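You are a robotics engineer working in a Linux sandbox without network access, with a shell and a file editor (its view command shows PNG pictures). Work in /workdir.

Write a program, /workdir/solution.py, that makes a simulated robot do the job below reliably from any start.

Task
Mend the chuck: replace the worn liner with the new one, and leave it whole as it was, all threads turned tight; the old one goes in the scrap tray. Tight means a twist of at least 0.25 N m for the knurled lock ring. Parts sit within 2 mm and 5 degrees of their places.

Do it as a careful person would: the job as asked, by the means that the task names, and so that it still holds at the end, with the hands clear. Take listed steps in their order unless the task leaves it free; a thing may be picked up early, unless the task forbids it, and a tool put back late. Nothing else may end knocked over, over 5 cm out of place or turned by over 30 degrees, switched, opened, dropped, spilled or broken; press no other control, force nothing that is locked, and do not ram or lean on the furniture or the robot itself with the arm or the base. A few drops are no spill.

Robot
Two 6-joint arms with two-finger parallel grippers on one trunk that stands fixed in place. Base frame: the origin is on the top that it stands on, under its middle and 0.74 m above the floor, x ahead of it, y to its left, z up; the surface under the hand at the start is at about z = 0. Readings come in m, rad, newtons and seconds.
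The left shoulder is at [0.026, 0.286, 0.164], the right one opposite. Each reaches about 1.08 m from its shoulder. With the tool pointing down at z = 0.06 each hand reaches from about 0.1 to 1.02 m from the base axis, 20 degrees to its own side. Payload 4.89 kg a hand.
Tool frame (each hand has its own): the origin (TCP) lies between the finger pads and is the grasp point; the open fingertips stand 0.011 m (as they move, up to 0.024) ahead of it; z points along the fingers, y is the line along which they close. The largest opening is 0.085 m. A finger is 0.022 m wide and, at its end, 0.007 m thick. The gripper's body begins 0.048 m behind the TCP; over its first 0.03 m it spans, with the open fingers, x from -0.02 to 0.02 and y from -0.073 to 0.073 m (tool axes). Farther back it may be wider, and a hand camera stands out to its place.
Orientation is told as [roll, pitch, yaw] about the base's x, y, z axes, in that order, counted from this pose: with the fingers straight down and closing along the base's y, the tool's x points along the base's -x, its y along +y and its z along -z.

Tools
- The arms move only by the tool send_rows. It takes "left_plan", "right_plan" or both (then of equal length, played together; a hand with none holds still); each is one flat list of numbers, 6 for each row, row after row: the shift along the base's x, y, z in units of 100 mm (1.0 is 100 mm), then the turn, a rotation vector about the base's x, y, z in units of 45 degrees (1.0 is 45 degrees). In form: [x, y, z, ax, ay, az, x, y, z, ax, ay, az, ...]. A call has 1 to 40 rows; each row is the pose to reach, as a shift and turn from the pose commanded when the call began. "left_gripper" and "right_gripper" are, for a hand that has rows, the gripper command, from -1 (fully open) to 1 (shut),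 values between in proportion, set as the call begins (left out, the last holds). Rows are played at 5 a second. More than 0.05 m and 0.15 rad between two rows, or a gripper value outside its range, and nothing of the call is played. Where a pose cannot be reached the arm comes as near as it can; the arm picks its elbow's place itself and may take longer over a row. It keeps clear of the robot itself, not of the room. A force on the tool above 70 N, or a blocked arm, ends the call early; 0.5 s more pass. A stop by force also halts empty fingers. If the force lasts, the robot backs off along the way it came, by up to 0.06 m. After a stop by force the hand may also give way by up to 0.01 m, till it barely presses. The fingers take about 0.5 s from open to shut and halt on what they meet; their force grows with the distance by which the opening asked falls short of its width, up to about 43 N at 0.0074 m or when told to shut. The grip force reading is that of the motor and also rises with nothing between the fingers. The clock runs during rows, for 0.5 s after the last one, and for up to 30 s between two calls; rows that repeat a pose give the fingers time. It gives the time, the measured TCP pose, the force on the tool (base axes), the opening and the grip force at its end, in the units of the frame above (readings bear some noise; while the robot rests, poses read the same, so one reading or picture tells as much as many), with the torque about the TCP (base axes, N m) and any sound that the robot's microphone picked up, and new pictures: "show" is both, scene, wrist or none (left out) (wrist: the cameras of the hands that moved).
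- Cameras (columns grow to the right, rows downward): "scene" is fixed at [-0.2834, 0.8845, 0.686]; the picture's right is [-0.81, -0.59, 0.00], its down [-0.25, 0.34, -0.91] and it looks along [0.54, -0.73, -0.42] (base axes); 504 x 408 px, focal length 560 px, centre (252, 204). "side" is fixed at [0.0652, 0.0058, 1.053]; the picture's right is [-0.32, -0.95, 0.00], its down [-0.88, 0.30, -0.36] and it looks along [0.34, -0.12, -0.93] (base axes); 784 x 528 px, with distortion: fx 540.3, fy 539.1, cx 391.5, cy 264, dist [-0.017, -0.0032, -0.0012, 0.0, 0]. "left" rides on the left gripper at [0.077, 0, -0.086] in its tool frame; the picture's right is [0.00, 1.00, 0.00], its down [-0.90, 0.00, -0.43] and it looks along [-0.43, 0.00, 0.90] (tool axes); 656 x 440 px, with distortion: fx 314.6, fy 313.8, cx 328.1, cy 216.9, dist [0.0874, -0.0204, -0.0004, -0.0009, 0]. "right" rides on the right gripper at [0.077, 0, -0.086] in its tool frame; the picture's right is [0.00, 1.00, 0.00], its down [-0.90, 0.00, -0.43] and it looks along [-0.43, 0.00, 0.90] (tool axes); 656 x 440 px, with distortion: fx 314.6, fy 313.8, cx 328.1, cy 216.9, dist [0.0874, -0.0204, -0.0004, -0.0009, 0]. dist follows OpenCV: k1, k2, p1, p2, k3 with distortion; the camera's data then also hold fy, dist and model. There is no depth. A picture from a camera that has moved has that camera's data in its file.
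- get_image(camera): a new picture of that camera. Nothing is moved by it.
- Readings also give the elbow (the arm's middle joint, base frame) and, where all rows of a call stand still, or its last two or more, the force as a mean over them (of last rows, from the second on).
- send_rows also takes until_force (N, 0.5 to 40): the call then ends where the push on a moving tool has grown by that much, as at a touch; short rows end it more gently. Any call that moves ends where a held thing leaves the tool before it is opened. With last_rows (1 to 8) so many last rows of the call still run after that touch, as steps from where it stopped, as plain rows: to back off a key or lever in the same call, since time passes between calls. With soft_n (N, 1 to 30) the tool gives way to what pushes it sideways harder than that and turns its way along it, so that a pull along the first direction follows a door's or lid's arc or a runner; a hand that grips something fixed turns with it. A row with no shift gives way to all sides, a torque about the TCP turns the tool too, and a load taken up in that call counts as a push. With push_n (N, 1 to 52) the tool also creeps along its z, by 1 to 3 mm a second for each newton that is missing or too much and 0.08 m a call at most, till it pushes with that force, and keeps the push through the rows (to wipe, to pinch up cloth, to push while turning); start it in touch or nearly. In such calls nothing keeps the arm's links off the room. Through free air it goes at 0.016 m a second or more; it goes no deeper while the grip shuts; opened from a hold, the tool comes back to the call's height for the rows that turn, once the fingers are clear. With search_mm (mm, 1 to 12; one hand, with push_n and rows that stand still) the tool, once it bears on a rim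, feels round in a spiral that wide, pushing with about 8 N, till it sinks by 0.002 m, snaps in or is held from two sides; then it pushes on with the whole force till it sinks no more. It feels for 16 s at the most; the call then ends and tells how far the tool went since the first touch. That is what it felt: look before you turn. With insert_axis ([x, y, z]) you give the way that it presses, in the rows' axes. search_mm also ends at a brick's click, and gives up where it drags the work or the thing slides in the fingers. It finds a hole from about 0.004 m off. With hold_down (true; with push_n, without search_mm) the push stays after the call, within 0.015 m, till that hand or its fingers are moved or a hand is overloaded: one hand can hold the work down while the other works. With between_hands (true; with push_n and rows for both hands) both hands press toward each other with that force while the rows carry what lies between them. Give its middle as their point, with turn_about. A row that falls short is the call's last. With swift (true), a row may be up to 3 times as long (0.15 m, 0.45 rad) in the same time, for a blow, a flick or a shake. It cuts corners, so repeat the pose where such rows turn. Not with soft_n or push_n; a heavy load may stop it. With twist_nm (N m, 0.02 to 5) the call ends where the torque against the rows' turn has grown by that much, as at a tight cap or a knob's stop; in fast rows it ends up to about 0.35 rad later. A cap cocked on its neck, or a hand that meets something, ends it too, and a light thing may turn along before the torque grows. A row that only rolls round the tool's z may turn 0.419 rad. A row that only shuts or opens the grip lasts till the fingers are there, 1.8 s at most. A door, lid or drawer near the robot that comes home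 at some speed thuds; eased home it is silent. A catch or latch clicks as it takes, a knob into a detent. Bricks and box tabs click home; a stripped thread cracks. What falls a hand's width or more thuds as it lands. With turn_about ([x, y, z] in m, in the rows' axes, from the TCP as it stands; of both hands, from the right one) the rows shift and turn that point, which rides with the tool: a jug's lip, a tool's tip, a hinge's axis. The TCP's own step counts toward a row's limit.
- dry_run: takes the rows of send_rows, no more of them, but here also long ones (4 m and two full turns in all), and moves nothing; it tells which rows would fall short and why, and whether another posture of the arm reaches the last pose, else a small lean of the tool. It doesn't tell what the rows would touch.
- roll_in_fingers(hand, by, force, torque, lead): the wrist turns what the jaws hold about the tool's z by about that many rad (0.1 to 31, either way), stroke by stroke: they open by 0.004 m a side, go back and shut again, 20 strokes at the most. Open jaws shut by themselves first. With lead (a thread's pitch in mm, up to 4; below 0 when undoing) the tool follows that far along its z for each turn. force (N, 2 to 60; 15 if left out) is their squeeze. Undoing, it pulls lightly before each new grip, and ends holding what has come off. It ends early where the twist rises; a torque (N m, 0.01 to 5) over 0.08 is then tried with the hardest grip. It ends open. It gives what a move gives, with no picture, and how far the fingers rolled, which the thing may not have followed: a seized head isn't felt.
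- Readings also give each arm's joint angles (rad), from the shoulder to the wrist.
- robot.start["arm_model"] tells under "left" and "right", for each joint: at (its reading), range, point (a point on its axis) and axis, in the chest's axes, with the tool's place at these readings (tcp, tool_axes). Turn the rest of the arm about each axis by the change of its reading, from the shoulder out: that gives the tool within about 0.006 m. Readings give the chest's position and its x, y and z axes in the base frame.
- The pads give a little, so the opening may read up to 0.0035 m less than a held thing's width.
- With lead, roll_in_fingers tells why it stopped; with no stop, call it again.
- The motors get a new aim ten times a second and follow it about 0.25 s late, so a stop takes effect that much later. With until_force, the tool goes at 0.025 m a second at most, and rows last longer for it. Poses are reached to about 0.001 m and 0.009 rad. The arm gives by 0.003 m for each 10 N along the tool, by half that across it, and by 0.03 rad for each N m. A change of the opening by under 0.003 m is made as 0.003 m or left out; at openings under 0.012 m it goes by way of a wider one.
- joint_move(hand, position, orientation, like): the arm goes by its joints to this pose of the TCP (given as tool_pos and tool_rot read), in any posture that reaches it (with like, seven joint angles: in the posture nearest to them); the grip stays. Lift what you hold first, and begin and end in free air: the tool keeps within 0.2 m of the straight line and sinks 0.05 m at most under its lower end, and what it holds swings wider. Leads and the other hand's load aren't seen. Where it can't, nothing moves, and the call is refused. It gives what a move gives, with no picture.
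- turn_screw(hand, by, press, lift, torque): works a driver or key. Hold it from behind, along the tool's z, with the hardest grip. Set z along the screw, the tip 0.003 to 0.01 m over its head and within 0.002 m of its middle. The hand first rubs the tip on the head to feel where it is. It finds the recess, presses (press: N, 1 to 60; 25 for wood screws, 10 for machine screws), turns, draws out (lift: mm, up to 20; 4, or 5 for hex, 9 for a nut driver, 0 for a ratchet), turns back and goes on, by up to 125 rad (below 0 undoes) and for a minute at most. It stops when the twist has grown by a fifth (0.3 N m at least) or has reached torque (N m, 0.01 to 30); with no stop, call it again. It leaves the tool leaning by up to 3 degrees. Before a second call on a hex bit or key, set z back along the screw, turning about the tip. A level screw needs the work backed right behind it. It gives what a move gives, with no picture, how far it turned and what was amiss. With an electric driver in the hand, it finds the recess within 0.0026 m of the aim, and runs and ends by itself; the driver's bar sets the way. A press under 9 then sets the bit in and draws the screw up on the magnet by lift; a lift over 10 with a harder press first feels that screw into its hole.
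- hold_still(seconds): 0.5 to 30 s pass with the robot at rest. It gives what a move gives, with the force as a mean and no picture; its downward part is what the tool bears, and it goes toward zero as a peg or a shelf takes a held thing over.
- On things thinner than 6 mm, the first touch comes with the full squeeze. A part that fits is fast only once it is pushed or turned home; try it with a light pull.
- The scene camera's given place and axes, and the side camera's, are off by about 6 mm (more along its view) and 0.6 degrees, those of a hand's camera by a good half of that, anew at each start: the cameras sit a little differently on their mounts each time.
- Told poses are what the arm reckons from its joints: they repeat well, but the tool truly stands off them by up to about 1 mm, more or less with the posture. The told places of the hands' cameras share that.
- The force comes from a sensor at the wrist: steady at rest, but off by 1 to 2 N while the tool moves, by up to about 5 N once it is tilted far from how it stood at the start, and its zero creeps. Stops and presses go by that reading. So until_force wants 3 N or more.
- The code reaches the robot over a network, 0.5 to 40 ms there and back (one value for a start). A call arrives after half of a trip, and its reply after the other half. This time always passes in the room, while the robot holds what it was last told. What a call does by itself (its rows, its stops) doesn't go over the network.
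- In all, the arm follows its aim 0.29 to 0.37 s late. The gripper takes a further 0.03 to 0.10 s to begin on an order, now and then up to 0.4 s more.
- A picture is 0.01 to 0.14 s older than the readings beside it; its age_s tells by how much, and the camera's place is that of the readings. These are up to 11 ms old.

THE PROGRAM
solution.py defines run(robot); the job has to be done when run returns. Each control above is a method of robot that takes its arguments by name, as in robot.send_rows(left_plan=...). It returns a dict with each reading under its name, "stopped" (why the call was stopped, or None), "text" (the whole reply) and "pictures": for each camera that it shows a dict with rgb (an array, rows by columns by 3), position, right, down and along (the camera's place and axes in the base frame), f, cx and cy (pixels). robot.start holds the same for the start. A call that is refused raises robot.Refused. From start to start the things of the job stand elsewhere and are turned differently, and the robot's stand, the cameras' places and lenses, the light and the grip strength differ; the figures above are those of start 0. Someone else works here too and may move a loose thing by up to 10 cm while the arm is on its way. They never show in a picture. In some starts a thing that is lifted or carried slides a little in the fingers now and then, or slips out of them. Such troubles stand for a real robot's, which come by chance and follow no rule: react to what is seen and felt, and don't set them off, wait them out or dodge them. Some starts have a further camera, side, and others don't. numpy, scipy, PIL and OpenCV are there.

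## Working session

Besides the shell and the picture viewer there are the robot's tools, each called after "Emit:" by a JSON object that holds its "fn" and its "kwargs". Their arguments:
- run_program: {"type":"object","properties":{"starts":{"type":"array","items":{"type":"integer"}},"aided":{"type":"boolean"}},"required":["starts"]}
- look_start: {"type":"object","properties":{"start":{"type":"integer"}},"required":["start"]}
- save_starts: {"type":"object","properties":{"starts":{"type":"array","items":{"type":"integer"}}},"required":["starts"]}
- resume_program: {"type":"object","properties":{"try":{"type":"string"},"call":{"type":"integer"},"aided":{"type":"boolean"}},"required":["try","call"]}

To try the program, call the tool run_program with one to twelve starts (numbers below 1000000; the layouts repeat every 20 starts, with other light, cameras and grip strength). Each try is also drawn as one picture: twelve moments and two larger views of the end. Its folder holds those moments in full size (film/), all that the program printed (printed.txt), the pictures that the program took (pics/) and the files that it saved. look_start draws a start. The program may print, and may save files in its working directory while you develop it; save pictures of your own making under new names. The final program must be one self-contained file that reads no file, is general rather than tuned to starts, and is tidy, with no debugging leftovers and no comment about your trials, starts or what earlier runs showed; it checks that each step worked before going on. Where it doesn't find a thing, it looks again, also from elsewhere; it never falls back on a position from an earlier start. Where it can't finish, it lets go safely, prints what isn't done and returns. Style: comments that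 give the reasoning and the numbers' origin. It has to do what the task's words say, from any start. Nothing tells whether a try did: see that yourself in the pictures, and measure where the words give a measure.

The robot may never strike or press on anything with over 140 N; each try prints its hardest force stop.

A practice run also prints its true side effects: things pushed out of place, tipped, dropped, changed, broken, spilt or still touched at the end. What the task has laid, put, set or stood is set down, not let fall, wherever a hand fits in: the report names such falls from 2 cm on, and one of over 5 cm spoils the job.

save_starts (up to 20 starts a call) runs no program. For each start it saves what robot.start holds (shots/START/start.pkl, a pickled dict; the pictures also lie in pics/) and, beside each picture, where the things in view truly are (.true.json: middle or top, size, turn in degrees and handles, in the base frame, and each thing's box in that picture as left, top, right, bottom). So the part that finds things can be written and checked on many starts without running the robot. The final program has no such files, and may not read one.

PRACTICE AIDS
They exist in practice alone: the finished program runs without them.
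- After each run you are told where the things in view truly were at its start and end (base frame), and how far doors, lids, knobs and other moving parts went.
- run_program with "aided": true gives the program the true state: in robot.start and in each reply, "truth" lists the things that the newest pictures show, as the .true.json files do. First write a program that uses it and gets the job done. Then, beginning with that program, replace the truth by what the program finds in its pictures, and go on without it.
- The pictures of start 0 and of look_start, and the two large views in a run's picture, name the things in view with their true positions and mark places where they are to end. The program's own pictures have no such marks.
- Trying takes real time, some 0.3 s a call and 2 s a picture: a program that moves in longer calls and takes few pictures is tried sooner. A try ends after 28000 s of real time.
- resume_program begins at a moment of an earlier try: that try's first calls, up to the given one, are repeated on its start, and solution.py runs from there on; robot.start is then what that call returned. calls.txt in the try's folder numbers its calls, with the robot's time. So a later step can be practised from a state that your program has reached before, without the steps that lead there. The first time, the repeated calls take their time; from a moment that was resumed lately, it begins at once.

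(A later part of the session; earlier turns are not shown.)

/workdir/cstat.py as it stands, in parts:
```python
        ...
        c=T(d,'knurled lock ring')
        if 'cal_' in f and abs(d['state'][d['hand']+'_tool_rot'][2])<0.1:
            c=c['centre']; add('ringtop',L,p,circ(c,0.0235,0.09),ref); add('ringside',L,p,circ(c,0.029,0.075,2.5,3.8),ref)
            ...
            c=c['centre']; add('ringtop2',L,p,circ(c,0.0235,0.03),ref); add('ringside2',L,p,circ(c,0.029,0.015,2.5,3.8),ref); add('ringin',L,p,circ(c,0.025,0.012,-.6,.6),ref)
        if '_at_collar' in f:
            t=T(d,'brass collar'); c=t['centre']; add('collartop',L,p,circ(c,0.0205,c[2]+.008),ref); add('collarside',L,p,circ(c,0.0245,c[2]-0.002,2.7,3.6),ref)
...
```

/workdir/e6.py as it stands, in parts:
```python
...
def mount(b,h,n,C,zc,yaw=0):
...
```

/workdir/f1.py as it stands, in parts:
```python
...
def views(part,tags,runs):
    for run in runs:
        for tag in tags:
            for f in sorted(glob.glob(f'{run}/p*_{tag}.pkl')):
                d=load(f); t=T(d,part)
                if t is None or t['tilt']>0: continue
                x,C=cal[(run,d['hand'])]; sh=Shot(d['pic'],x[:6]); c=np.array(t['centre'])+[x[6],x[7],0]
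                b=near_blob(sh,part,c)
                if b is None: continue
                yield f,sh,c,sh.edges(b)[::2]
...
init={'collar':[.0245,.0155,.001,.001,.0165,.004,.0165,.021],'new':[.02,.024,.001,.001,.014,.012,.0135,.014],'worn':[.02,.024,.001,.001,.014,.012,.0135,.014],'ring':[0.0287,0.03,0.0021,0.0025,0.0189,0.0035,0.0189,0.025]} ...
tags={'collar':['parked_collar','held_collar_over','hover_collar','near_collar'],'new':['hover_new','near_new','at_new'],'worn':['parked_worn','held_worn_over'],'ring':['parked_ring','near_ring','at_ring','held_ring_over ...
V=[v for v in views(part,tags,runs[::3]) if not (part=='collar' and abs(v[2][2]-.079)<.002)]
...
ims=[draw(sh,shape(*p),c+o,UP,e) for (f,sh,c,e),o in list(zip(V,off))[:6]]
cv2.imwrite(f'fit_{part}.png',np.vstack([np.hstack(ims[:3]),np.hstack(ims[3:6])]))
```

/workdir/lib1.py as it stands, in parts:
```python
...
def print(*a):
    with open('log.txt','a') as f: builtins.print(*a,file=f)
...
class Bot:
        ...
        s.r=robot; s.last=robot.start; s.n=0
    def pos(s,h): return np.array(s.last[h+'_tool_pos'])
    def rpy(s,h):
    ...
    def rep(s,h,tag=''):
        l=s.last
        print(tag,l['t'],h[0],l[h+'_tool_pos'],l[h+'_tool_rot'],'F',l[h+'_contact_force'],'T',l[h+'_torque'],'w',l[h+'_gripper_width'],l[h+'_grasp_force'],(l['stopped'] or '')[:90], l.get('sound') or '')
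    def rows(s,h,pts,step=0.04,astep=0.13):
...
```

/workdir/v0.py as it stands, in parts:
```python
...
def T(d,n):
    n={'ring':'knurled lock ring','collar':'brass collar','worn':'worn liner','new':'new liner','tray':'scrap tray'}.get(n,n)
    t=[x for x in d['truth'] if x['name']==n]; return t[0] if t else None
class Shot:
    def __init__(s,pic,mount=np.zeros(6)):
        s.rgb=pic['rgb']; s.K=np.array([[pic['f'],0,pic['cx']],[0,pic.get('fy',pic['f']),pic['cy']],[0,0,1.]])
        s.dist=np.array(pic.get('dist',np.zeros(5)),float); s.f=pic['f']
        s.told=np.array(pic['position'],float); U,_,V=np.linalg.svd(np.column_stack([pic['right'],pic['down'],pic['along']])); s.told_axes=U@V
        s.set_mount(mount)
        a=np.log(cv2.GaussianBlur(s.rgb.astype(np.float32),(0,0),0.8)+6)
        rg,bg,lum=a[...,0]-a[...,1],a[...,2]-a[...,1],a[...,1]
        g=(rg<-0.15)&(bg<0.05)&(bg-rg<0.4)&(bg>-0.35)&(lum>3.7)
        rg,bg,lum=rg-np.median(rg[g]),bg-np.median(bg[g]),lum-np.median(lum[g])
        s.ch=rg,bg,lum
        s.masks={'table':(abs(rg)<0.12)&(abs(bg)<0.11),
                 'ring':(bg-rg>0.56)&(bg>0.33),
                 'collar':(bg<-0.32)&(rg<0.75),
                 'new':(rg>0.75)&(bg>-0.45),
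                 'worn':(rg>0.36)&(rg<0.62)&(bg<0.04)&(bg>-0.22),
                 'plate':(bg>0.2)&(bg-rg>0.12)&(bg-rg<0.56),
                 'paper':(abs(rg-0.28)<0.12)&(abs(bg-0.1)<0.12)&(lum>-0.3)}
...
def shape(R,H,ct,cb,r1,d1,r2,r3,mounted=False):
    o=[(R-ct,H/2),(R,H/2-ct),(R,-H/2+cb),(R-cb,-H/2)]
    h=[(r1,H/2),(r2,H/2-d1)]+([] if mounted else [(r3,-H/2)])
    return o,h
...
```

View /workdir/g.png

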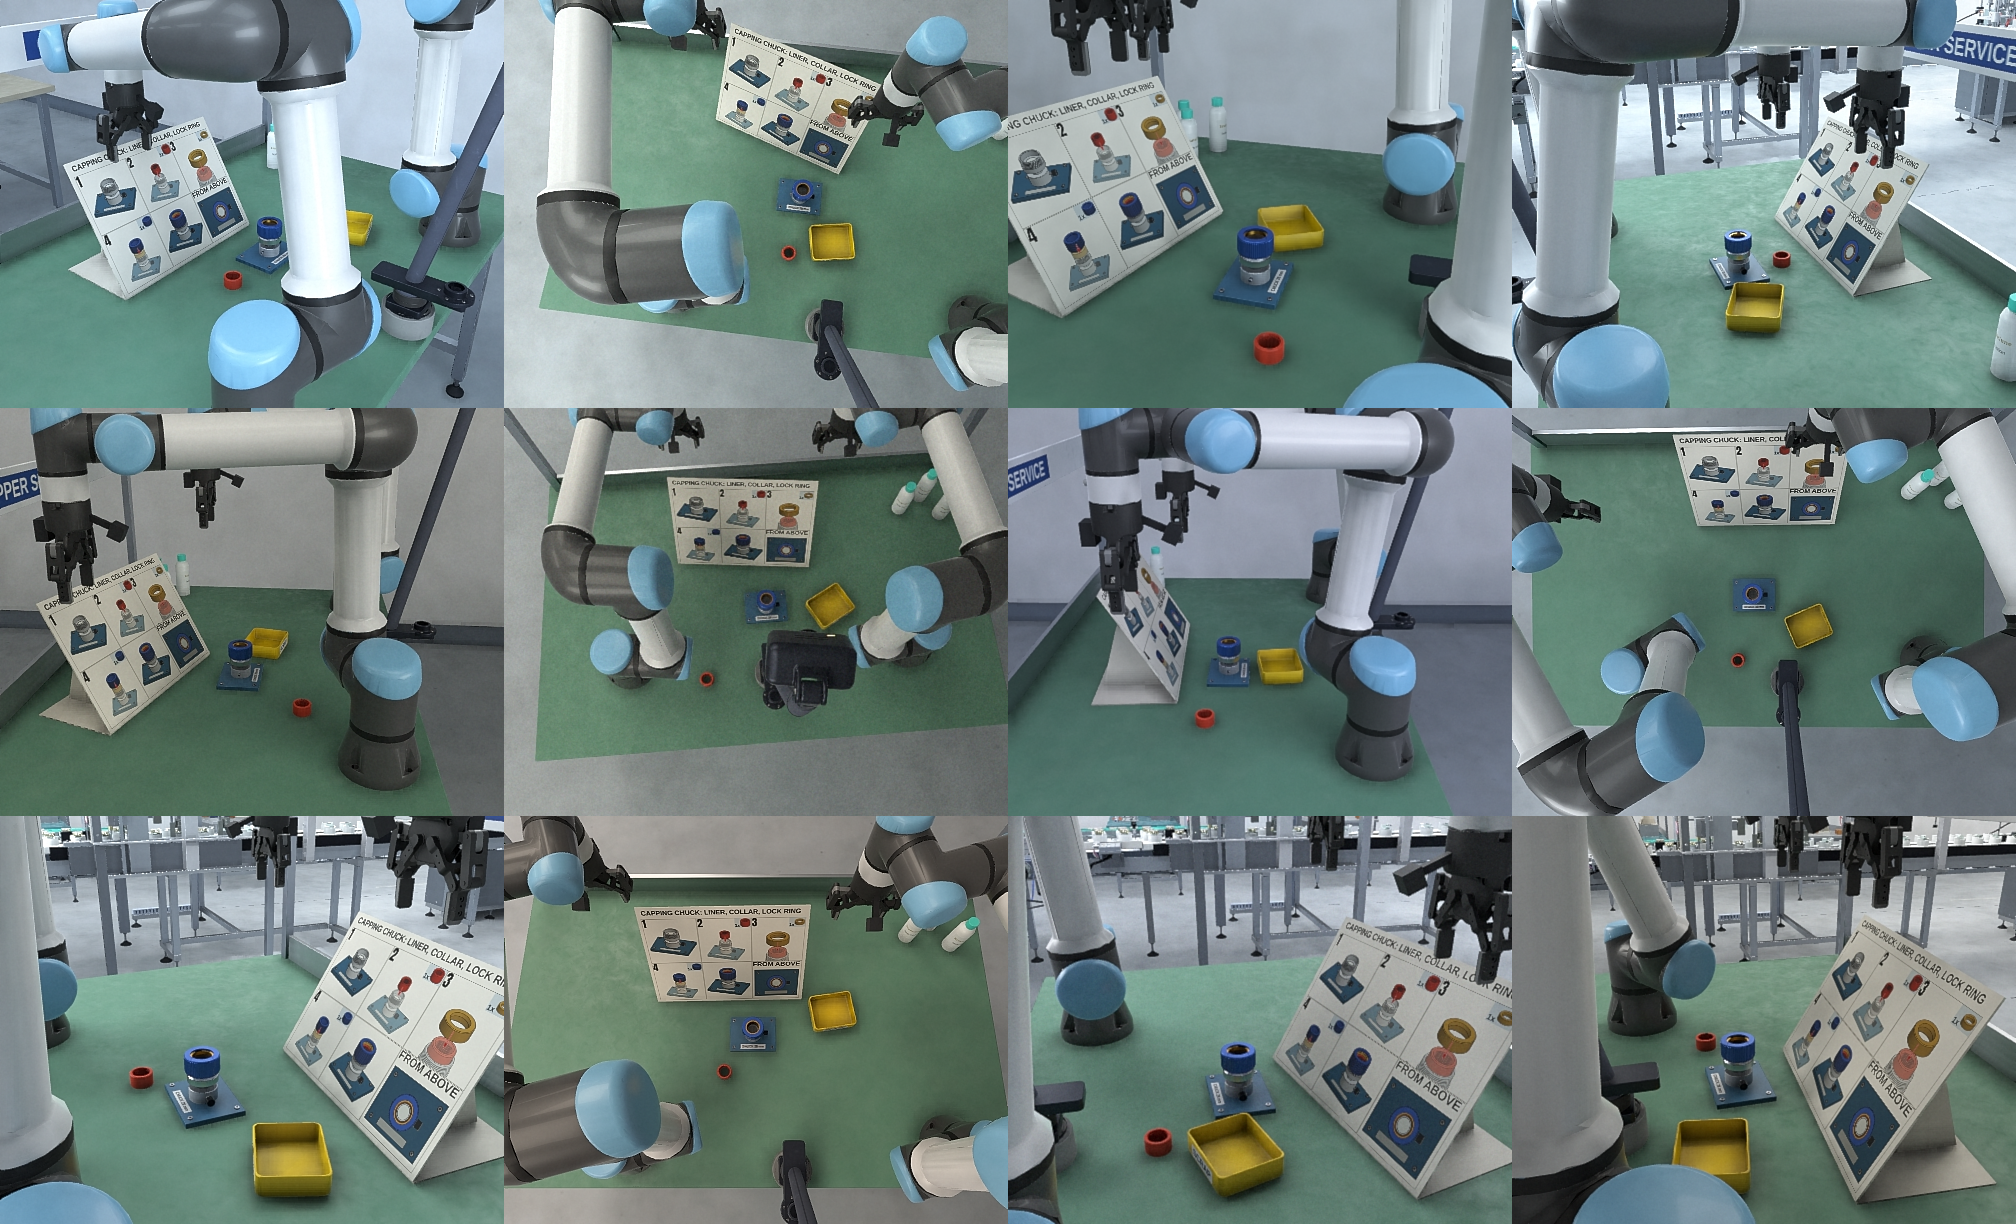

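```bash
mkdir -p /workdir/src && cd /workdir && cat > src/a_see.py <<'E'
from dataclasses import dataclass

import cv2
import numpy as np
from scipy.ndimage import distance_transform_edt, map_coordinates
from scipy.spatial.transform import Rotation

UP = np.array([0.0, 0.0, 1.0])


class Unfinished(Exception):
    """The job cannot go on; the text says why."""


# ---------------------------------------------------------------- the things

@dataclass(frozen=True)
class Part:
    """A turned part. Its profiles are (radius, height over its middle) in mm, top first."""
    name: str
    colour: str
    outside: tuple
    bore: tuple
    seat: float      # height of its middle once it is laid on the chuck
    depth: float     # how far ahead of the TCP its middle is held
    squeeze: float   # the opening asked for in order to hold it
    soft: bool = False

    @property
    def radius(self):
        return max(r for r, _ in self.outside) / 1000

    @property
    def half(self):
        return self.outside[0][1] / 1000


LINER_OUTSIDE = ((18.5, 12), (19.9, 10.6), (19.9, -10.6), (18.5, -12))
LINER_BORE = ((15.2, 12), (14, 10.5), (14, -10.5), (15.2, -12))
RING = Part("lock ring", "blue", ((26.7, 15), (28.6, 13), (28.6, -13), (26.7, -15)),
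            ((18.8, 15), (18.6, 11.5), (25, -15)), 0.081, 0.008, 0.0)
COLLAR = Part("collar", "yellow", ((23.3, 7.7), (24.4, 6.6), (24.4, -7.7)),
              ((16.3, 7.7), (15.5, 2.6), (21, -7.7)), 0.0787, 0.0155, 0.043)
WORN = Part("worn liner", "brown", LINER_OUTSIDE, LINER_BORE, 0.070, 0.025, 0.033, True)
NEW = Part("new liner", "red", LINER_OUTSIDE, LINER_BORE, 0.070, 0.022, 0.033, True)
RING_TIGHT = 0.075
TRAY = np.array([0.120, 0.100, 0.035])
TRAY_FLOOR = 0.004
LEAFLET = np.array([0.135, 0.420, 0.265])


@dataclass
class Pose:
    """Where a part is: its middle, its own axes as columns, and how well that matches the pictures."""
    centre: np.ndarray
    axes: np.ndarray
    match: float = 0.0

    @property
    def axis(self):
        return self.axes[:, 2]

    @property
    def tilt(self):
        return float(np.arccos(np.clip(self.axis[2], -1, 1)))


def turn(vector):
    return Rotation.from_rotvec(vector).as_matrix()


def unit(vector):
    return vector / (np.linalg.norm(vector, axis=-1, keepdims=True) + 1e-12)


# ---------------------------------------------------------------- seeing

class Shot:
    """A hand camera's picture, freed of distortion and sorted into colours."""

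    def __init__(self, picture, mount):
        self.f, self.middle = picture["f"], np.array([picture["cx"], picture["cy"]])
        lens = np.array([[self.f, 0, self.middle[0]], [0, picture.get("fy", self.f), self.middle[1]], [0, 0, 1]])
        ideal = lens.copy()
        ideal[1, 1] = self.f
        self.rgb = cv2.undistort(picture["rgb"], lens, np.array(picture.get("dist", [0.0] * 5)), None, ideal)
        u, _, v = np.linalg.svd(np.column_stack([picture["right"], picture["down"], picture["along"]]))
        self.told = np.array(picture["position"], float), u @ v
        self.remount(mount)

        log = np.log(cv2.GaussianBlur(self.rgb.astype(np.float32), (0, 0), 0.8) + 6)
        red, blue, light = log[..., 0] - log[..., 1], log[..., 2] - log[..., 1], log[..., 1]
        mat = (red < -0.15) & (blue < 0.05) & (blue > -0.35) & (blue - red < 0.4) & (light > 3.7)
        if mat.any():
            red, blue, light = (c - np.median(c[mat]) for c in (red, blue, light))
        self.masks = {
            "mat": (abs(red) < 0.12) & (abs(blue) < 0.11),
            "blue": (blue - red > 0.56) & (blue > 0.33),
            "yellow": (blue < -0.32) & (red < 0.75),
            "red": (red > 0.75) & (blue > -0.45),
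            "brown": (red > 0.36) & (red < 0.62) & (blue > -0.22) & (blue < 0.04),
            "white": (abs(red - 0.28) < 0.14) & (abs(blue - 0.1) < 0.14) & (light > -0.3),
        }

    def remount(self, mount):
        """Correct the told place by a shift and a turn in the camera's own axes."""
        position, axes = self.told
        self.position, self.axes = position + axes @ mount[:3], axes @ turn(mount[3:])

    def pixels(self, points):
        seen = (points - self.position) @ self.axes
        return self.middle + self.f * seen[..., :2] / np.maximum(seen[..., 2:], 1e-3)

    def ray(self, pixels):
        flat = (pixels - self.middle) / self.f
        return unit(np.concatenate([flat, np.ones_like(flat[..., :1])], -1) @ self.axes.T)

    def at_height(self, pixels, height):
        ray = self.ray(pixels)
        return self.position + ray * (height - self.position[2]) / np.minimum(ray[..., 2:], -1e-3)

    def shows(self, colour, points):
        column, row = np.moveaxis(self.pixels(points), -1, 0)
        return map_coordinates(self.masks[colour].astype(np.uint8), [row, column], order=0) > 0

    def cleaned(self, colour):
        square = np.ones((3, 3), np.uint8)
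        mask = cv2.morphologyEx(self.masks[colour].astype(np.uint8), cv2.MORPH_OPEN, square)
        return cv2.morphologyEx(mask, cv2.MORPH_CLOSE, square)

    def blobs(self, colour):
        """The outer outlines, in pixels, of the patches of one colour."""
        found = cv2.findContours(self.cleaned(colour), cv2.RETR_EXTERNAL, cv2.CHAIN_APPROX_NONE)[0]
        return [outline[:, 0].astype(float) for outline in found if len(outline) > 30]

    def edges(self, colour, around=None, radius=0.0):
        """Points on the borders of a colour, to a fraction of a pixel, and the borders' outward normals."""
        mask = self.cleaned(colour)
        found = cv2.findContours(mask, cv2.RETR_LIST, cv2.CHAIN_APPROX_NONE)[0]
        points = np.vstack([np.zeros((0, 2), int)] + [c[::2, 0] for c in found if len(c) > 15])
        if around is not None:
            points = points[self.ray(points) @ unit(around - self.position) > np.cos(np.arctan2(
                radius, np.linalg.norm(around - self.position)))]
        down, right = np.gradient(cv2.GaussianBlur(mask.astype(np.float32), (0, 0), 2.0))
        normals = -unit(np.column_stack([slope[points[:, 1], points[:, 0]] for slope in (right, down)]))
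        # A mask's border lies wherever its threshold falls; the true edge is the steepest change near it.
        along = np.arange(-3, 4.01, 0.25)
        column, row = np.moveaxis(points[:, None] + along[:, None] * normals[:, None], -1, 0)
        profile = np.stack([map_coordinates(self.rgb[..., c].astype(np.float32), [row, column], order=1,
                                            mode="nearest") for c in range(3)], -1)
        along = along[2:-2]
        change = np.linalg.norm(profile[:, 4:] - profile[:, :-4], axis=-1) * np.exp(-((along - 0.5) / 3) ** 2)
        peak = np.maximum(change - 0.6 * change.max(1, keepdims=True), 0)
        peak = peak * (abs(along - along[change.argmax(1)][:, None]) < 1.3) + 1e-9
        return points + (peak @ along / peak.sum(1))[:, None] * normals, normals


ANGLES = np.linspace(0, 2 * np.pi, 48, endpoint=False)
CIRCLE = np.column_stack([np.cos(ANGLES), np.sin(ANGLES), 0 * ANGLES])
NO_MATCH = 50.0   # pixels: the misfit given to an edge that no line of the model can stand for


def circles(profile, pose):
    return pose.centre + np.array([CIRCLE * r + UP * z for r, z in profile]) @ pose.axes.T / 1000


def hull(pixels):
    pixels = pixels.reshape(-1, 2)
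    return pixels[cv2.convexHull(pixels.astype(np.float32), returnPoints=False)[:, 0]]


def beyond(polygons, edges, sign=1):
    """How far each edge point lies outside the overlap of convex polygons.

    With sign -1 the overlap is a hole in the colour. An edge that faces the wrong way does not match.
    """
    points, facing = edges
    normals, offsets = [], []
    for corners in polygons:
        normal = unit(np.roll(corners, -1, 0) - corners) @ [[0, -1], [1, 0]]
        normal *= np.sign(np.sum(normal * (corners - corners.mean(0))))
        normals.append(normal)
        offsets.append(np.sum(normal * corners, 1))
    normals = np.vstack(normals)
    distance = points @ normals.T - np.concatenate(offsets)
    agrees = sign * np.sum(normals[distance.argmax(1)] * facing, 1) > 0.6
    return np.where(agrees, distance.max(1), NO_MATCH)


def misfit(shot, part, pose, edges):
    """Each edge point's distance in pixels from the nearest line along which the part's colour may end.

    These are its silhouette and the gap seen through its bore, and also the two rims of the face
    toward the camera, since walls in shadow lose their colour.
    """
    outside, bore = shot.pixels(circles(part.outside, pose)), shot.pixels(circles(part.bore, pose))
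    face = 0 if pose.axis @ (shot.position - pose.centre) > 0 else -1
    lines = np.array([beyond([hull(outside)], edges), beyond([outside[face]], edges),
                      beyond(bore, edges, -1), beyond([bore[face]], edges, -1)])
    return lines[abs(lines).argmin(0), np.arange(lines.shape[1])]


def solve(residuals, spread, scales=(8, 4, 2, 1)):
    """Robust Gauss-Newton from zero, with a Gaussian prior of the given spread on each unknown.

    The scale beyond which a residual counts as a stray edge shrinks from round to round.
    """
    spread = np.array(spread, float)
    x, eye = np.zeros(len(spread)), np.eye(len(spread))
    for scale in np.repeat(scales, 3):
        r = residuals(x * spread)
        slopes = np.column_stack([(residuals((x + 1e-4 * step) * spread) - r) / 1e-4 for step in eye])
        # Neighbouring edge points share their errors, so each counts as a reading good to 2 pixels.
        weight = (abs(slopes).max(1) < 1000) / (1 + (r / scale) ** 2) ** 1.5 / 2.0 ** 2
        x -= np.linalg.solve(slopes.T @ (slopes * weight[:, None]) + eye, slopes.T @ (weight * r) + x)
    return x * spread


def covered(shot, part, pose):
    """The share of the part's expected picture that has its colour."""
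    model = np.zeros(shot.rgb.shape[:2], np.uint8)
    cv2.fillConvexPoly(model, np.round(hull(shot.pixels(circles(part.outside, pose)))).astype(np.int32), 1)
    face = 0 if pose.axis @ (shot.position - pose.centre) > 0 else -1
    cv2.fillConvexPoly(model, np.round(shot.pixels(circles(part.bore, pose)[face])).astype(np.int32), 0)
    return shot.masks[part.colour][model > 0].sum() / max(model.sum(), 1)


def fit(shots, part, guesses, shift, tip):
    """The pose that best explains the shots, starting from each guess in turn.

    shift (three values) and tip (two) say how far off a guess may be, along and about its own axes.
    """
    reach = 1.2 * np.hypot(part.radius, part.half) + max(shift)
    edges = [shot.edges(part.colour, guesses[0].centre, reach) for shot in shots]
    if min(len(points) for points, _ in edges) < 20:
        return Pose(guesses[0].centre, guesses[0].axes)
    poses = []
    for guess in guesses:
        def moved(x):
            return Pose(guess.centre + guess.axes @ x[:3], turn(guess.axes[:, :2] @ x[3:]) @ guess.axes)

        def residuals(x):
            return np.concatenate([misfit(s, part, moved(x), e) for s, e in zip(shots, edges)])

        x = solve(residuals, list(shift) + list(tip))
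        pose = moved(x)
        pose.on_line = np.mean(1 / (1 + (residuals(x) / 1.5) ** 2))
        pose.cover = min(covered(shot, part, pose) for shot in shots)
        pose.match = pose.on_line * min(1.0, pose.cover / 0.6)
        poses.append(pose)
    return max(poses, key=lambda pose: pose.match)


def calibrate(shots, guess):
    """A hand camera's mounting error and the chuck's axis, from several shots of the mounted ring."""
    edges = [shot.edges(RING.colour, guess, 0.05) for shot in shots]

    def residuals(x):
        for shot in shots:
            shot.remount(x[:6])
        ring = Pose(guess + [x[6], x[7], 0], np.eye(3))
        return np.concatenate([misfit(s, RING, ring, e) for s, e in zip(shots, edges)])

    x = solve(residuals, [0.003] * 3 + [0.005] * 3 + [0.01] * 2, (16, 8, 4, 2, 1))
    return x[:6], guess + [x[6], x[7], 0], np.mean(abs(residuals(x)) < 1.5)
E
cat > tk.py <<'E'
import sys,glob,pickle,numpy as np,cv2
sys.path.insert(0,'/workdir/src')
from a_see import *
NM={'ring':'knurled lock ring','collar':'brass collar','worn':'worn liner','new':'new liner','tray':'scrap tray'}
PT={'ring':RING,'collar':COLLAR,'worn':WORN,'new':NEW}
def load(f): return pickle.load(open(f,'rb'))
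def T(d,n):
    t=[x for x in d['truth'] if x['name']==NM.get(n,n)]; return t[0] if t else None
R0=np.diag([-1.,1.,-1.])
def rmat(rpy): return Rotation.from_euler('xyz',rpy).as_matrix()@R0
def draw(sh,part,pose,sc=3,reach=None,half=105):
    im=cv2.resize(sh.rgb[:,:,::-1],None,fx=sc,fy=sc,interpolation=cv2.INTER_CUBIC).copy()
    for prof,col in ((part.outside,(0,255,255)),(part.bore,(255,255,0))):
        for k in circles(prof,pose): cv2.polylines(im,[np.round(((sh.pixels(k)+0.5)*sc-0.5)*8).astype(np.int32)],True,col,1,cv2.LINE_AA,3)
    e=sh.edges(part.colour,pose.centre,0.05); r=misfit(sh,part,pose,e) if len(e[0]) else []
    for u,q in zip(e[0],r): cv2.circle(im,tuple(np.round((u+0.5)*sc-0.5).astype(int)),1,(0,0,255) if abs(q)>1.5 else (0,255,0),-1)
    u=sh.pixels(pose.centre)*sc; h=half*sc
    x0=int(np.clip(u[0]-h,0,im.shape[1]-2*h)); y0=int(np.clip(u[1]-h,0,im.shape[0]-2*h))
    return im[y0:y0+2*h,x0:x0+2*h]
def mont(ims,cols,out='g.png'):
    ims=list(ims)
    while len(ims)%cols: ims.append(ims[0]*0)
    cv2.imwrite(out,np.vstack([np.hstack(ims[i:i+cols]) for i in range(0,len(ims),cols)]))
RUNS=sorted(glob.glob('runs/008*')+glob.glob('runs/009*'))
E
cat > f2.py <<'E'
from tk import *
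import time
old=load('cal.pkl'); new={}
for run in RUNS:
    for h in ('left','right'):
        ds=[load(f) for f in sorted(glob.glob(run+f'/p*_cal_{h}.pkl'))]; ds=[ds[i] for i in (0,2,4,6)]
        C=np.array(T(ds[0],'ring')['centre']); t=time.time()
        m,c,q=calibrate([Shot(d['pic'],np.zeros(6)) for d in ds],C+[0.004,-0.004,0])
        new[run,h]=(m,c,c-C)
        print(run[5:],h,np.round(m*1e3,1),np.round((m-old[run,h][0][:6])*1e3,1),np.round((c-C)[:2]*1e3,2),np.round((c-old[run,h][1])[:2]*1e3,2),'%.2f %.1fs'%(q,time.time()-t))
pickle.dump(new,open('cal2.pkl','wb'))
E
export OMP_NUM_THREADS=1; python f2.py
```

```text
008_start11 left [-3.3 -2.1  3.3 -3.1  1.8  1.5] [ 0.3  0.1  0.2 -0.4 -1.7 -1.3] [-0.78 -0.1 ] [-0.17  0.08] 0.85 0.3s
008_start11 right [-0.3  2.5 -2.2  1.7  5.6  2.6] [ 0.2  0.2  0.3  0.8 -1.1 -0.3] [-0.11 -0.27] [-0.01  0.09] 0.84 0.3s
008_start19 left [-2.7  5.   8.8 -1.3 -3.7 -1.2] [-0.1  0.4  0.3  1.7  0.9 -0.3] [-0.51  0.99] [0.04 0.17] 0.84 0.3s
008_start19 right [ 2.8 -2.   2.   3.6 -0.9 -1.4] [-0.2  0.3  0.1  1.3  1.   0.4] [-0.14  0.04] [-0.03 -0.04] 0.86 0.3s
008_start2 left [-1.5  1.7 -4.4 -2.  -0.9  0.1] [ 0.1  0.2  0.3  0.5 -0.2 -0. ] [ 0.63 -0.76] [-0.01  0.13] 0.85 0.3s
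008_start2 right [-2.7  2.4  7.9  3.9 -1.  -0. ] [ 0.   0.3  0.3  1.6 -0.   0. ] [-0.89 -0.57] [-0.06  0.04] 0.79 0.3s
008_start7 left [-3.5  0.8 -0.7  0.9  0.6  1.4] [-0.   0.2  0.2  0.8  0.3  0.6] [0.43 0.3 ] [-0.05  0.01] 0.87 0.3s
008_start7 right [-2.9  4.6  4.2 -1.3  4.7  3.2] [-0.1  0.1  0.4  0.4  0.  -0. ] [ 0.38 -0.19] [-0.13  0.09] 0.75 0.3s
008_start9 left [-0.2 -0.4 -1.8  2.  -1.5 -0.4] [ 0.   0.3  0.4  0.8 -0.3 -0.2] [-0.21  0.73] [-0.   0.1] 0.77 0.3s
008_start9 right [-2.5  2.5 -0.7  3.2  1.1  1.2] [ 0.1  0.4  0.3  1.7 -0.6  0.2] [ 0.12 -0.09] [ 0.03 -0.02] 0.70 0.4s
009_start0 left [ 1.3 -0.1 -1.6  4.9  2.3  0.7] [ 0.1  0.3  0.2  1.2 -0.7 -0.3] [-0.73 -0.09] [-0.06 -0.05] 0.80 0.3s
009_start0 right [0.8 1.  6.5 3.4 3.8 1.8] [-0.   0.2  0.1  0.8  0.4  0.3] [-0.34  0.66] [-0.05 -0.01] 0.76 0.4s
009_start10 left [-1.8  4.2 -2.1  2.5  6.   3.6] [-0.   0.4  0.5  1.9  0.5  0.1] [-0.03  0.71] [-0.06  0.06] 0.82 0.3s
009_start10 right [ 3.  -2.5  3.4  5.1  0.7 -0.6] [-0.1  0.3  0.1  0.8  0.1  0.4] [0.52 0.26] [ 0.03 -0.12] 0.81 0.3s
009_start13 left [-0.7  0.   4.1 -3.   4.   2.3] [-0.1  0.3  0.2  1.8  0.5  0.3] [-0.9   0.76] [ 0.02 -0.01] 0.86 0.3s
009_start13 right [-0.8 -0.4  0.5  7.1  1.7  1.3] [-0.1  0.4  0.2  1.7  0.8  0.5] [0.91 0.1 ] [ 0.05 -0.06] 0.73 0.4s
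009_start14 left [-1.8 -3.1 -4.3  0.5 -1.1 -0.4] [ 0.   0.4  0.2  1.7 -0.1 -0.1] [-0.26  1.35] [-0.01  0.05] 0.89 0.3s
009_start14 right [ 0.2  5.3  0.6 -1.7  7.6  3.6] [ 0.2  0.4  0.2  1.8 -1.4 -0.8] [0.42 0.41] [ 0.07 -0.02] 0.86 0.3s
009_start15 left [-1.  -3.1  2.9  1.5 -1.5 -0.1] [-0.   0.4  0.2  1.7  0.3  0.8] [0.89 0.37] [0.01 0.08] 0.85 0.3s
009_start15 right [-4.3  2.8 -3.3 -0.7 -2.   0.1] [ 0.1  0.3  0.3  1.3 -0.7 -0.2] [ 0.58 -0.46] [ 0.01 -0.03] 0.71 0.3s
009_start16 left [ 2.1 -0.1  2.5 -1.   0.4 -0.2] [ 0.1  0.3  0.2  1.8 -0.5  0. ] [-0.6   0.47] [-0.05  0.06] 0.83 0.3s
009_start16 right [-2.   0.2  4.   0.3  0.6  1.3] [-0.   0.2  0.3  1.   0.1  0.4] [0.36 0.68] [-0.04 -0.02] 0.75 0.3s
009_start17 left [-3.1  3.9 -2.6 -2.4  1.   1.5] [-0.1  0.1  0.7 -0.4  1.2  0.8] [-0.55 -0.04] [-0.07 -0.03] 0.83 0.3s
009_start17 right [ 0.3  4.4 -1.8  5.8  6.4  3.1] [-0.   0.3  0.2  1.2  0.2  0.5] [-0.24  0.43] [-0.04 -0.01] 0.79 0.3s
009_start18 left [0.4 2.2 5.7 1.3 0.9 0.5] [ 0.3  0.4  0.2  2.1 -2.  -1.3] [-0.27  0.86] [-0.1   0.05] 0.87 0.3s
009_start18 right [-1.3  3.4  7.4  0.7 -2.9 -0.7] [ 0.1  0.3  0.3  0.7 -0.3  0.2] [0.58 0.22] [ 0.02 -0.02] 0.81 0.3s
009_start3 left [ 0.3  0.8  8.9 -6.   5.8  2.9] [-0.1  0.3  0.3  1.2  0.6  0. ] [-0.19  0.06] [-0.02  0.13] 0.83 0.3s
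009_start3 right [-0.5 -0.9 -0.3 -1.3  1.1  0.6] [ 0.1  0.3  0.2  1.4 -0.9 -0.8] [-0.05  0.17] [0.04 0.  ] 0.84 0.3s
009_start32 left [ 1.3 -0.1 -4.4 -4.   2.3  0.7] [ 0.1  0.2  0.4  0.5 -0.2 -0. ] [ 0.01 -0.  ] [-0.04  0.04] 0.91 0.3s
009_start32 right [1.2 2.8 7.9 7.5 3.6 1. ] [-0.1  0.4  0.2  1.3  0.3  0.3] [-0.14 -0.16] [-0.01 -0.08] 0.83 0.3s
009_start6 left [ 0.7 -2.  -4.2 -0.7  4.7  2. ] [ 0.  -0.1  0.7 -1.1 -0.4 -0.1] [ 0.57 -0.29] [ 0.02 -0.03] 0.83 0.3s
009_start6 right [ 0.6  0.8  3.5  2.2 -0.1 -0.3] [-0.   0.2  0.3  0.8  0.3  0.1] [ 0.45 -0.63] [ 0.03 -0.02] 0.82 0.3s
009_start8 left [-0.1  1.7  2.9  6.8  2.7  1.3] [-0.1  0.3  0.1  1.   0.7  0.3] [-0.78 -0.26] [-0.02  0.07] 0.85 0.3s
009_start8 right [ 0.1  0.9 -0.2  7.8 -1.9 -0.8] [-0.   0.4  0.3  1.4 -0.1 -0.2] [-0.28  0.4 ] [-0.02 -0.02] 0.78 0.3s
```

```bash
cd /workdir && export OMP_NUM_THREADS=1 && cat > f3.py <<'E'
from tk import *
from dataclasses import replace
cal=load('cal2.pkl'); part=sys.argv[1]; P=PT[part]
mk={'ring':lambda p:replace(P,outside=((p[0],15),(p[1],15-p[2]),(p[1],-15+p[2]),(p[6],-15)),bore=((p[3],15),(p[4],15-p[5]),(25,-15))),
    'collar':lambda p:replace(P,outside=((p[0],7.7),(p[1],7.7-p[2]),(p[1],-6.7),(p[6],-7.7)),bore=((p[3],7.7),(p[4],7.7-p[5]),(21,-7.7))),
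    'new':lambda p:replace(P,outside=((p[0],12),(p[1],12-p[2]),(p[1],-12+p[2]),(p[0],-12)),bore=((p[3],12),(p[4],12-p[5]),(p[4],-12+p[5]),(p[3],-12)))}
mk['worn']=mk['new']; mk=mk[part]
p=np.array({'ring':[26.7,28.6,2,18.8,18.6,3.5,26.7],'collar':[23.3,24.4,1.1,16.3,15.5,5.1,24.],'new':[18.5,19.9,1.4,15.2,14,1.5,0],'worn':[18.5,19.9,1.4,15.2,14,1.5,0]}[part])
tags={'collar':['parked_collar','held_collar_over','held_collar_near','near_collar','at_collar'],'new':['hover_new','near_new','at_new'],'worn':['parked_worn','near_worn','at_worn'],'ring':['parked_ring','near_ring','at_ring','held_ring_over','held_ring_near']}[part]
V=[]
for run in RUNS[::2]:
    for tag in tags:
        for f in sorted(glob.glob(f'{run}/p*_{tag}.pkl')):
            d=load(f); t=T(d,part)
            if t is None or t['tilt']>0: continue
            m,C,off=cal[run,d['hand']]; sh=Shot(d['pic'],m); c=np.array(t['centre'])+off
            e=sh.edges(P.colour,c,0.045)
            if len(e[0])>20: V.append((f,sh,c,e)); sh.masks=None
print(part,len(V)); off=np.zeros((len(V),3)); I=np.eye(3)
for it in range(6):
    Q=mk(p)
    for i,(f,sh,c,e) in enumerate(V): off[i]=solve(lambda x:misfit(sh,Q,Pose(c+x,I),e),[.002,.002,.0003],(3,1))
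    off[:,2]-=off[:,2].mean()
    R=lambda x:np.concatenate([misfit(sh,mk(p+x),Pose(c+o,I),e) for (f,sh,c,e),o in zip(V,off)])
    p=p+solve(R,[.3]*7,(1,)); print(np.round(p,2),round(np.median(abs(R(0))),3),np.round(off.mean(0)*1e3,2),np.round(off.std(0)*1e3,2))
mont([draw(sh,mk(p),Pose(c+o,I)) if 0 else sh.rgb for (f,sh,c,e),o in list(zip(V,off))[:1]],1)
E
(python f3.py collar > o1.txt; python f3.py new >> o1.txt) & (python f3.py worn > o2.txt; python f3.py ring >> o2.txt); wait; cat o1.txt o2.txt
```

```text
collar 63
[23.07 24.02  1.13 16.27 15.39  5.18 24.07] 0.364 [-0.1  -0.07  0.  ] [0.42 0.29 0.18]
[23.03 23.96  1.22 16.24 15.38  5.16 24.02] 0.326 [-0.12 -0.05  0.  ] [0.41 0.3  0.16]
[23.04 23.93  1.24 16.2  15.38  5.1  23.97] 0.301 [-0.17 -0.05 -0.  ] [0.42 0.31 0.14]
[23.06 23.91  1.2  16.16 15.37  5.05 23.93] 0.283 [-0.21 -0.06 -0.  ] [0.42 0.32 0.14]
[23.07 23.88  1.11 16.13 15.37  5.   23.89] 0.271 [-0.25 -0.07 -0.  ] [0.42 0.32 0.14]
[23.08 23.86  1.02 16.11 15.36  4.96 23.86] 0.262 [-0.28 -0.07 -0.  ] [0.42 0.32 0.14]
new 24
[18.52 19.75  1.25 15.47 14.3   1.72  0.  ] 0.287 [ 0.21 -0.27 -0.  ] [0.3  0.32 0.12]
[18.53 19.68  1.24 15.51 14.37  1.84  0.  ] 0.225 [ 0.05 -0.19  0.  ] [0.27 0.32 0.1 ]
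[18.53 19.65  1.29 15.54 14.37  1.95  0.  ] 0.191 [-0.01 -0.16 -0.  ] [0.27 0.32 0.09]
[18.53 19.64  1.31 15.53 14.34  2.04  0.  ] 0.181 [-0.04 -0.15 -0.  ] [0.28 0.32 0.08]
[18.53 19.64  1.31 15.53 14.31  2.11  0.  ] 0.181 [-0.05 -0.14  0.  ] [0.28 0.32 0.08]
[18.53 19.63  1.31 15.52 14.29  2.19  0.  ] 0.178 [-0.05 -0.14 -0.  ] [0.28 0.32 0.08]
worn 24
[18.55 19.81  1.64 15.31 14.31  1.45  0.  ] 0.475 [-0.17 -0.03  0.  ] [0.29 0.27 0.05]
[18.52 19.75  1.79 15.41 14.49  1.44  0.  ] 0.377 [-0.11  0.08  0.  ] [0.27 0.3  0.07]
[18.47 19.75  1.92 15.49 14.57  1.42  0.  ] 0.37 [-0.06  0.11  0.  ] [0.25 0.31 0.07]
[18.42 19.77  2.02 15.54 14.61  1.41  0.  ] 0.379 [-0.01  0.11  0.  ] [0.23 0.31 0.07]
[18.38 19.78  2.11 15.59 14.64  1.42  0.  ] 0.393 [0.02 0.11 0.  ] [0.22 0.31 0.07]
[18.34 19.8   2.19 15.63 14.66  1.41  0.  ] 0.404 [ 0.05  0.11 -0.  ] [0.2  0.31 0.07]
ring 36
[26.67 28.62  2.44 18.95 18.2   3.46 26.7 ] 0.414 [0.17 0.05 0.  ] [0.31 0.35 0.16]
[26.67 28.63  2.59 18.97 17.92  3.33 26.7 ] 0.398 [0.16 0.05 0.  ] [0.35 0.35 0.14]
[26.68 28.63  2.67 18.96 17.8   3.19 26.7 ] 0.391 [ 0.14  0.06 -0.  ] [0.34 0.37 0.14]
[26.69 28.63  2.71 18.95 17.76  3.06 26.7 ] 0.386 [ 0.12  0.06 -0.  ] [0.33 0.37 0.14]
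[26.7  28.63  2.74 18.94 17.76  2.93 26.7 ] 0.386 [0.1  0.06 0.  ] [0.33 0.37 0.14]
[26.72 28.63  2.76 18.92 17.77  2.8  26.7 ] 0.386 [ 0.09  0.06 -0.  ] [0.33 0.37 0.14]
```

```bash
cd /workdir && export OMP_NUM_THREADS=1 && python - <<'E'
import re
s=open('src/a_see.py').read()
s=s.replace("LINER_OUTSIDE = ((18.5, 12), (19.9, 10.6), (19.9, -10.6), (18.5, -12))","LINER_OUTSIDE = ((18.5, 12), (19.7, 10.6), (19.7, -10.6), (18.5, -12))")
s=s.replace("LINER_BORE = ((15.2, 12), (14, 10.5), (14, -10.5), (15.2, -12))","LINER_BORE = ((15.5, 12), (14.3, 10), (14.3, -10), (15.5, -12))")
s=s.replace("((26.7, 15), (28.6, 13), (28.6, -13), (26.7, -15))","((26.7, 15), (28.6, 12.3), (28.6, -12.3), (26.7, -15))").replace("((18.8, 15), (18.6, 11.5), (25, -15))","((18.9, 15), (17.8, 12), (25, -15))")
s=s.replace("((23.3, 7.7), (24.4, 6.6), (24.4, -7.7))","((23.1, 7.7), (24, 6.6), (24, -7.7))").replace("((16.3, 7.7), (15.5, 2.6), (21, -7.7))","((16.2, 7.7), (15.4, 2.7), (21, -7.7))")
open('src/a_see.py','w').write(s)
E
python f2.py | awk '{print $(NF-1)}' | tr '\n' ' '
cat > f4.py <<'E'
from tk import *
cal=load('cal2.pkl'); part=sys.argv[1]; P=PT[part]
rows=[];ims=[]
for run in RUNS:
    for f in sorted(glob.glob(f'{run}/p*_held_{part}_*.pkl')):
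        d=load(f); t=T(d,part); h=d['hand']; st=d['state']
        m,C,off=cal[run,h]; sh=Shot(d['pic'],m); tcp=np.array(st[h+'_tool_pos']); R=rmat(st[h+'_tool_rot']); w=st[h+'_gripper_width']
        A=R@np.diag([1,-1,-1.])
        if P.soft:
            s=1-w/0.04
            g=Pose(tcp+R[:,2]*P.depth,A)
            e=sh.edges(P.colour,g.centre,0.04)
            if t is not None and t['tilt']==0 and len(e[0])>20 and abs(t['centre'][2]-g.centre[2])<0.003:
                c=np.array(t['centre'])+off
                x=solve(lambda x:misfit(sh,P,Pose(c+x[:3],A@np.diag([1+x[3],1-s+x[4],1])),e),[.002,.002,.0003,.1,.1])
                rows.append([w*1e3,x[3]*40,(x[4]-s)*40+40,*(x[:3]*1e3)])
                if len(ims)<6 and 'lift' not in f: ims.append(draw(sh,P,Pose(c+x[:3],A@np.diag([1+x[3],1-s+x[4],1]))))
np.set_printoptions(precision=2,suppress=True)
r=np.array(rows); print(part); print(r[np.argsort(r[:,0])][::3]); mont(ims,3,f'fit_{part}.png')
E
python f4.py new > o1.txt & python f4.py worn > o2.txt; wait; cat o1.txt o2.txt
```

```text
0.86 0.84 0.82 0.85 0.85 0.79 0.87 0.76 0.76 0.70 0.81 0.76 0.82 0.80 0.87 0.73 0.88 0.87 0.86 0.72 0.83 0.75 0.83 0.79 0.87 0.81 0.83 0.84 0.90 0.84 0.83 0.84 0.85 0.78 new
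[[34.1  -0.52 35.74 -0.43  0.1  -0.01]
 [34.1  -0.25 34.55 -0.35 -0.26 -0.09]
 [34.3  -0.38 34.69 -0.3   0.28 -0.1 ]
 [34.4  -0.11 35.32  0.56  0.53 -0.07]
 [34.5  -0.65 35.64 -1.06 -0.02 -0.03]
 [34.5  -0.36 34.93  0.09  0.42 -0.11]
 [34.8  -0.65 35.77 -0.15 -0.13 -0.02]
 [34.8   0.01 35.03 -0.32  0.46 -0.11]
 [34.8  -0.46 34.82 -0.17 -0.19 -0.09]
 [34.8  -0.33 36.13 -0.32  0.04 -0.01]
 [34.8  -0.19 34.88 -0.39  0.4  -0.1 ]
 [35.1   0.01 35.95 -0.19 -0.12 -0.09]
 [35.2  -0.35 35.37 -0.68 -0.4  -0.1 ]
 [35.2  -0.49 35.48 -0.29  0.29 -0.1 ]
 [35.7  -0.51 35.5  -0.46 -0.3  -0.1 ]]
worn
[[33.3  -0.17 32.96  0.37  0.27 -0.04]
 [34.7   0.01 35.13 -0.15 -0.02 -0.06]
 [34.8  -0.12 34.9  -0.7  -0.53 -0.09]
 [34.8  -0.75 34.85 -0.47 -0.3  -0.07]
 [34.8   0.06 34.72 -0.71  0.15 -0.09]
 [35.2  -0.29 34.87  0.36 -0.11 -0.06]
 [35.3  -0.18 35.06  0.11  0.49 -0.06]
 [35.7  -0.32 35.31  0.21 -0.16 -0.06]]
```

```bash
cd /workdir && export OMP_NUM_THREADS=1 && cat > f5.py <<'E'
from tk import *
import time
np.set_printoptions(precision=2,suppress=True,linewidth=200)
cal=load('cal2.pkl')
for part in sys.argv[1:]:
  P=PT[part]; rows=[];ims=[]; t0=time.time()
  for run in RUNS:
    for f in sorted(glob.glob(f'{run}/p*_held_{part}_*.pkl')):
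        d=load(f); t=T(d,part); h=d['hand']; st=d['state']
        m,C,off=cal[run,h]; sh=Shot(d['pic'],m); tcp=np.array(st[h+'_tool_pos']); R=rmat(st[h+'_tool_rot']); w=st[h+'_gripper_width']
        A=R@np.diag([1,-1,-1.])@np.diag([1,min(1,w/0.04) if P.soft else 1,1])
        p=fit([sh],P,[Pose(tcp+R[:,2]*(P.depth+s),A) for s in (0.008,0,0.018)],(.002,.001,.008),(.02,.15))
        e=(p.centre-np.array(t['centre'])-off)*1e3 if t else np.full(3,99.)
        row=[*e,np.degrees(p.tilt)-(t['tilt'] if t else 0),getattr(p,'on_line',0),getattr(p,'cover',0),p.match]
        if np.linalg.norm(e)>1.8 or p.match<0.55 or abs(row[3])>4:
            print(f[5:],np.array(row),'true',np.array(t['centre'])-tcp if t else None,t and t['tilt']); ims.append(draw(sh,P,p,2))
        if np.linalg.norm(e)<5: rows.append(row)
  r=np.array(rows); print(part,len(r),'mean',r.mean(0),'std',r.std(0),'min',r.min(0),'max',r.max(0),(time.time()-t0)/len(r))
  if ims: mont(ims[:12],4,f'fit_{part}.png')
E
python f5.py new ring > o1.txt & python f5.py worn collar > o2.txt; wait; cat o1.txt o2.txt
```

```text
008_start11/p44_held_new_lift.pkl [-0.17  0.02 79.3  12.86  0.3   0.27  0.14] true [-0.    0.   -0.13] 0
008_start11/p45_held_new_over.pkl [  34.59 -160.74  107.6     0.21    0.      0.      0.  ] true [-0.03  0.16 -0.14] 0
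008_start19/p47_held_new_in.pkl [-4.3   0.25  4.41 -7.29  0.55  0.87  0.55] true [-0.   -0.   -0.02] 14
008_start7/p47_held_new_in.pkl [-6.47  0.15  5.84 18.48  0.57  0.73  0.57] true [-0.   -0.   -0.02] 0
008_start9/p47_held_new_in.pkl [-8.08 -0.1   6.06 24.2   0.57  0.81  0.57] true [ 0.   -0.   -0.02] 0
009_start0/p47_held_new_in.pkl [-1.72 -0.23  0.63  1.29  0.63  0.91  0.63] true [-0.    0.   -0.02] 0
009_start10/p47_held_new_in.pkl [-1.65 -0.17  1.46  1.78  0.56  0.89  0.56] true [-0.    0.   -0.02] 0
009_start14/p47_held_new_in.pkl [-2.19 -0.32  1.86  2.11  0.57  0.87  0.57] true [-0.   -0.   -0.02] 0
009_start15/p44_held_new_lift.pkl [-7.23  0.29 14.56 28.12  0.5   0.77  0.5 ] true [ 0.   -0.   -0.05] 0
009_start15/p45_held_new_over.pkl [ 129.32 -140.59  107.8     0.11    0.      0.      0.  ] true [-0.13  0.14 -0.14] 0
009_start17/p47_held_new_in.pkl [-1.83 -0.39  1.66  2.6   0.6   0.9   0.6 ] true [-0.    0.   -0.02] 0
009_start3/p45_held_new_over.pkl [ 0.02  0.18 -2.07  1.57  0.89  0.93  0.89] true [ 0.   -0.   -0.02] 0
009_start3/p47_held_new_in.pkl [-5.59 -0.46  4.51 22.71  0.56  0.73  0.56] true [-0.    0.   -0.02] 0
009_start32/p47_held_new_in.pkl [-6.99  0.22  6.46 23.11  0.57  0.78  0.57] true [ 0.   -0.   -0.02] 1
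009_start6/p47_held_new_in.pkl [-2.22  0.13  1.56  1.89  0.58  0.89  0.58] true [ 0.    0.   -0.02] 0
new 51 mean [-0.38  0.05 -0.03  0.87  0.82  0.93  0.82] std [0.67 0.31 0.78 0.6  0.11 0.01 0.11] min [-2.22 -0.46 -2.07 -0.77  0.56  0.87  0.56] max [0.51 0.68 1.86 2.6  0.92 0.95 0.92] 0.14850947903651818
009_start3/p21_held_ring_lift.pkl [-0.66 -0.34 -0.66  0.29  0.52  0.9   0.52] true [ 0.    0.   -0.01] 1
009_start3/p63_held_ring_over.pkl [  47.45 -119.58  118.5     0.16    0.      0.      0.  ] true [-0.05  0.12 -0.13] 0
009_start6/p63_held_ring_over.pkl [-0.4  -0.51 -0.54  0.84  0.49  0.86  0.49] true [-0.    0.   -0.01] 0
009_start6/p64_held_ring_near.pkl [ 0.04 -0.44 -0.41  0.65  0.53  0.92  0.53] true [-0.    0.   -0.01] 0
ring 87 mean [-0.01 -0.05 -0.31  0.22  0.76  0.95  0.76] std [0.31 0.31 0.37 0.43 0.09 0.02 0.09] min [-0.69 -0.74 -1.36 -0.84  0.49  0.86  0.49] max [0.82 0.64 0.4  1.14 0.9  0.97 0.9 ] 0.14692184020733012
009_start15/p37_held_worn_over.pkl [ 1.33 -0.12 -1.27  1.39  0.87  0.87  0.87] true [-0.   -0.   -0.03] 0
worn 32 mean [ 0.37 -0.04 -0.95  1.01  0.85  0.86  0.85] std [0.48 0.3  0.33 0.7  0.06 0.02 0.06] min [-0.51 -0.57 -1.59 -0.42  0.74  0.83  0.74] max [1.33 0.62 0.3  2.77 0.95 0.91 0.95] 0.12801457941532135
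009_start16/p28_held_collar_lift.pkl [ 0.88  0.49 -1.43  4.73  0.78  0.84  0.78] true [ 0.    0.   -0.05] 0
009_start16/p29_held_collar_over.pkl [-139.     38.86   46.9     0.37    0.      0.      0.  ] true [ 0.14 -0.04 -0.07] 0
collar 89 mean [-0.1   0.04 -0.45  0.44  0.84  0.91  0.84] std [0.39 0.29 0.33 0.54 0.06 0.03 0.06] min [-0.92 -0.56 -1.43 -0.71  0.62  0.81  0.62] max [0.88 0.56 0.26 4.73 0.92 0.94 0.92] 0.13110157345118148
```

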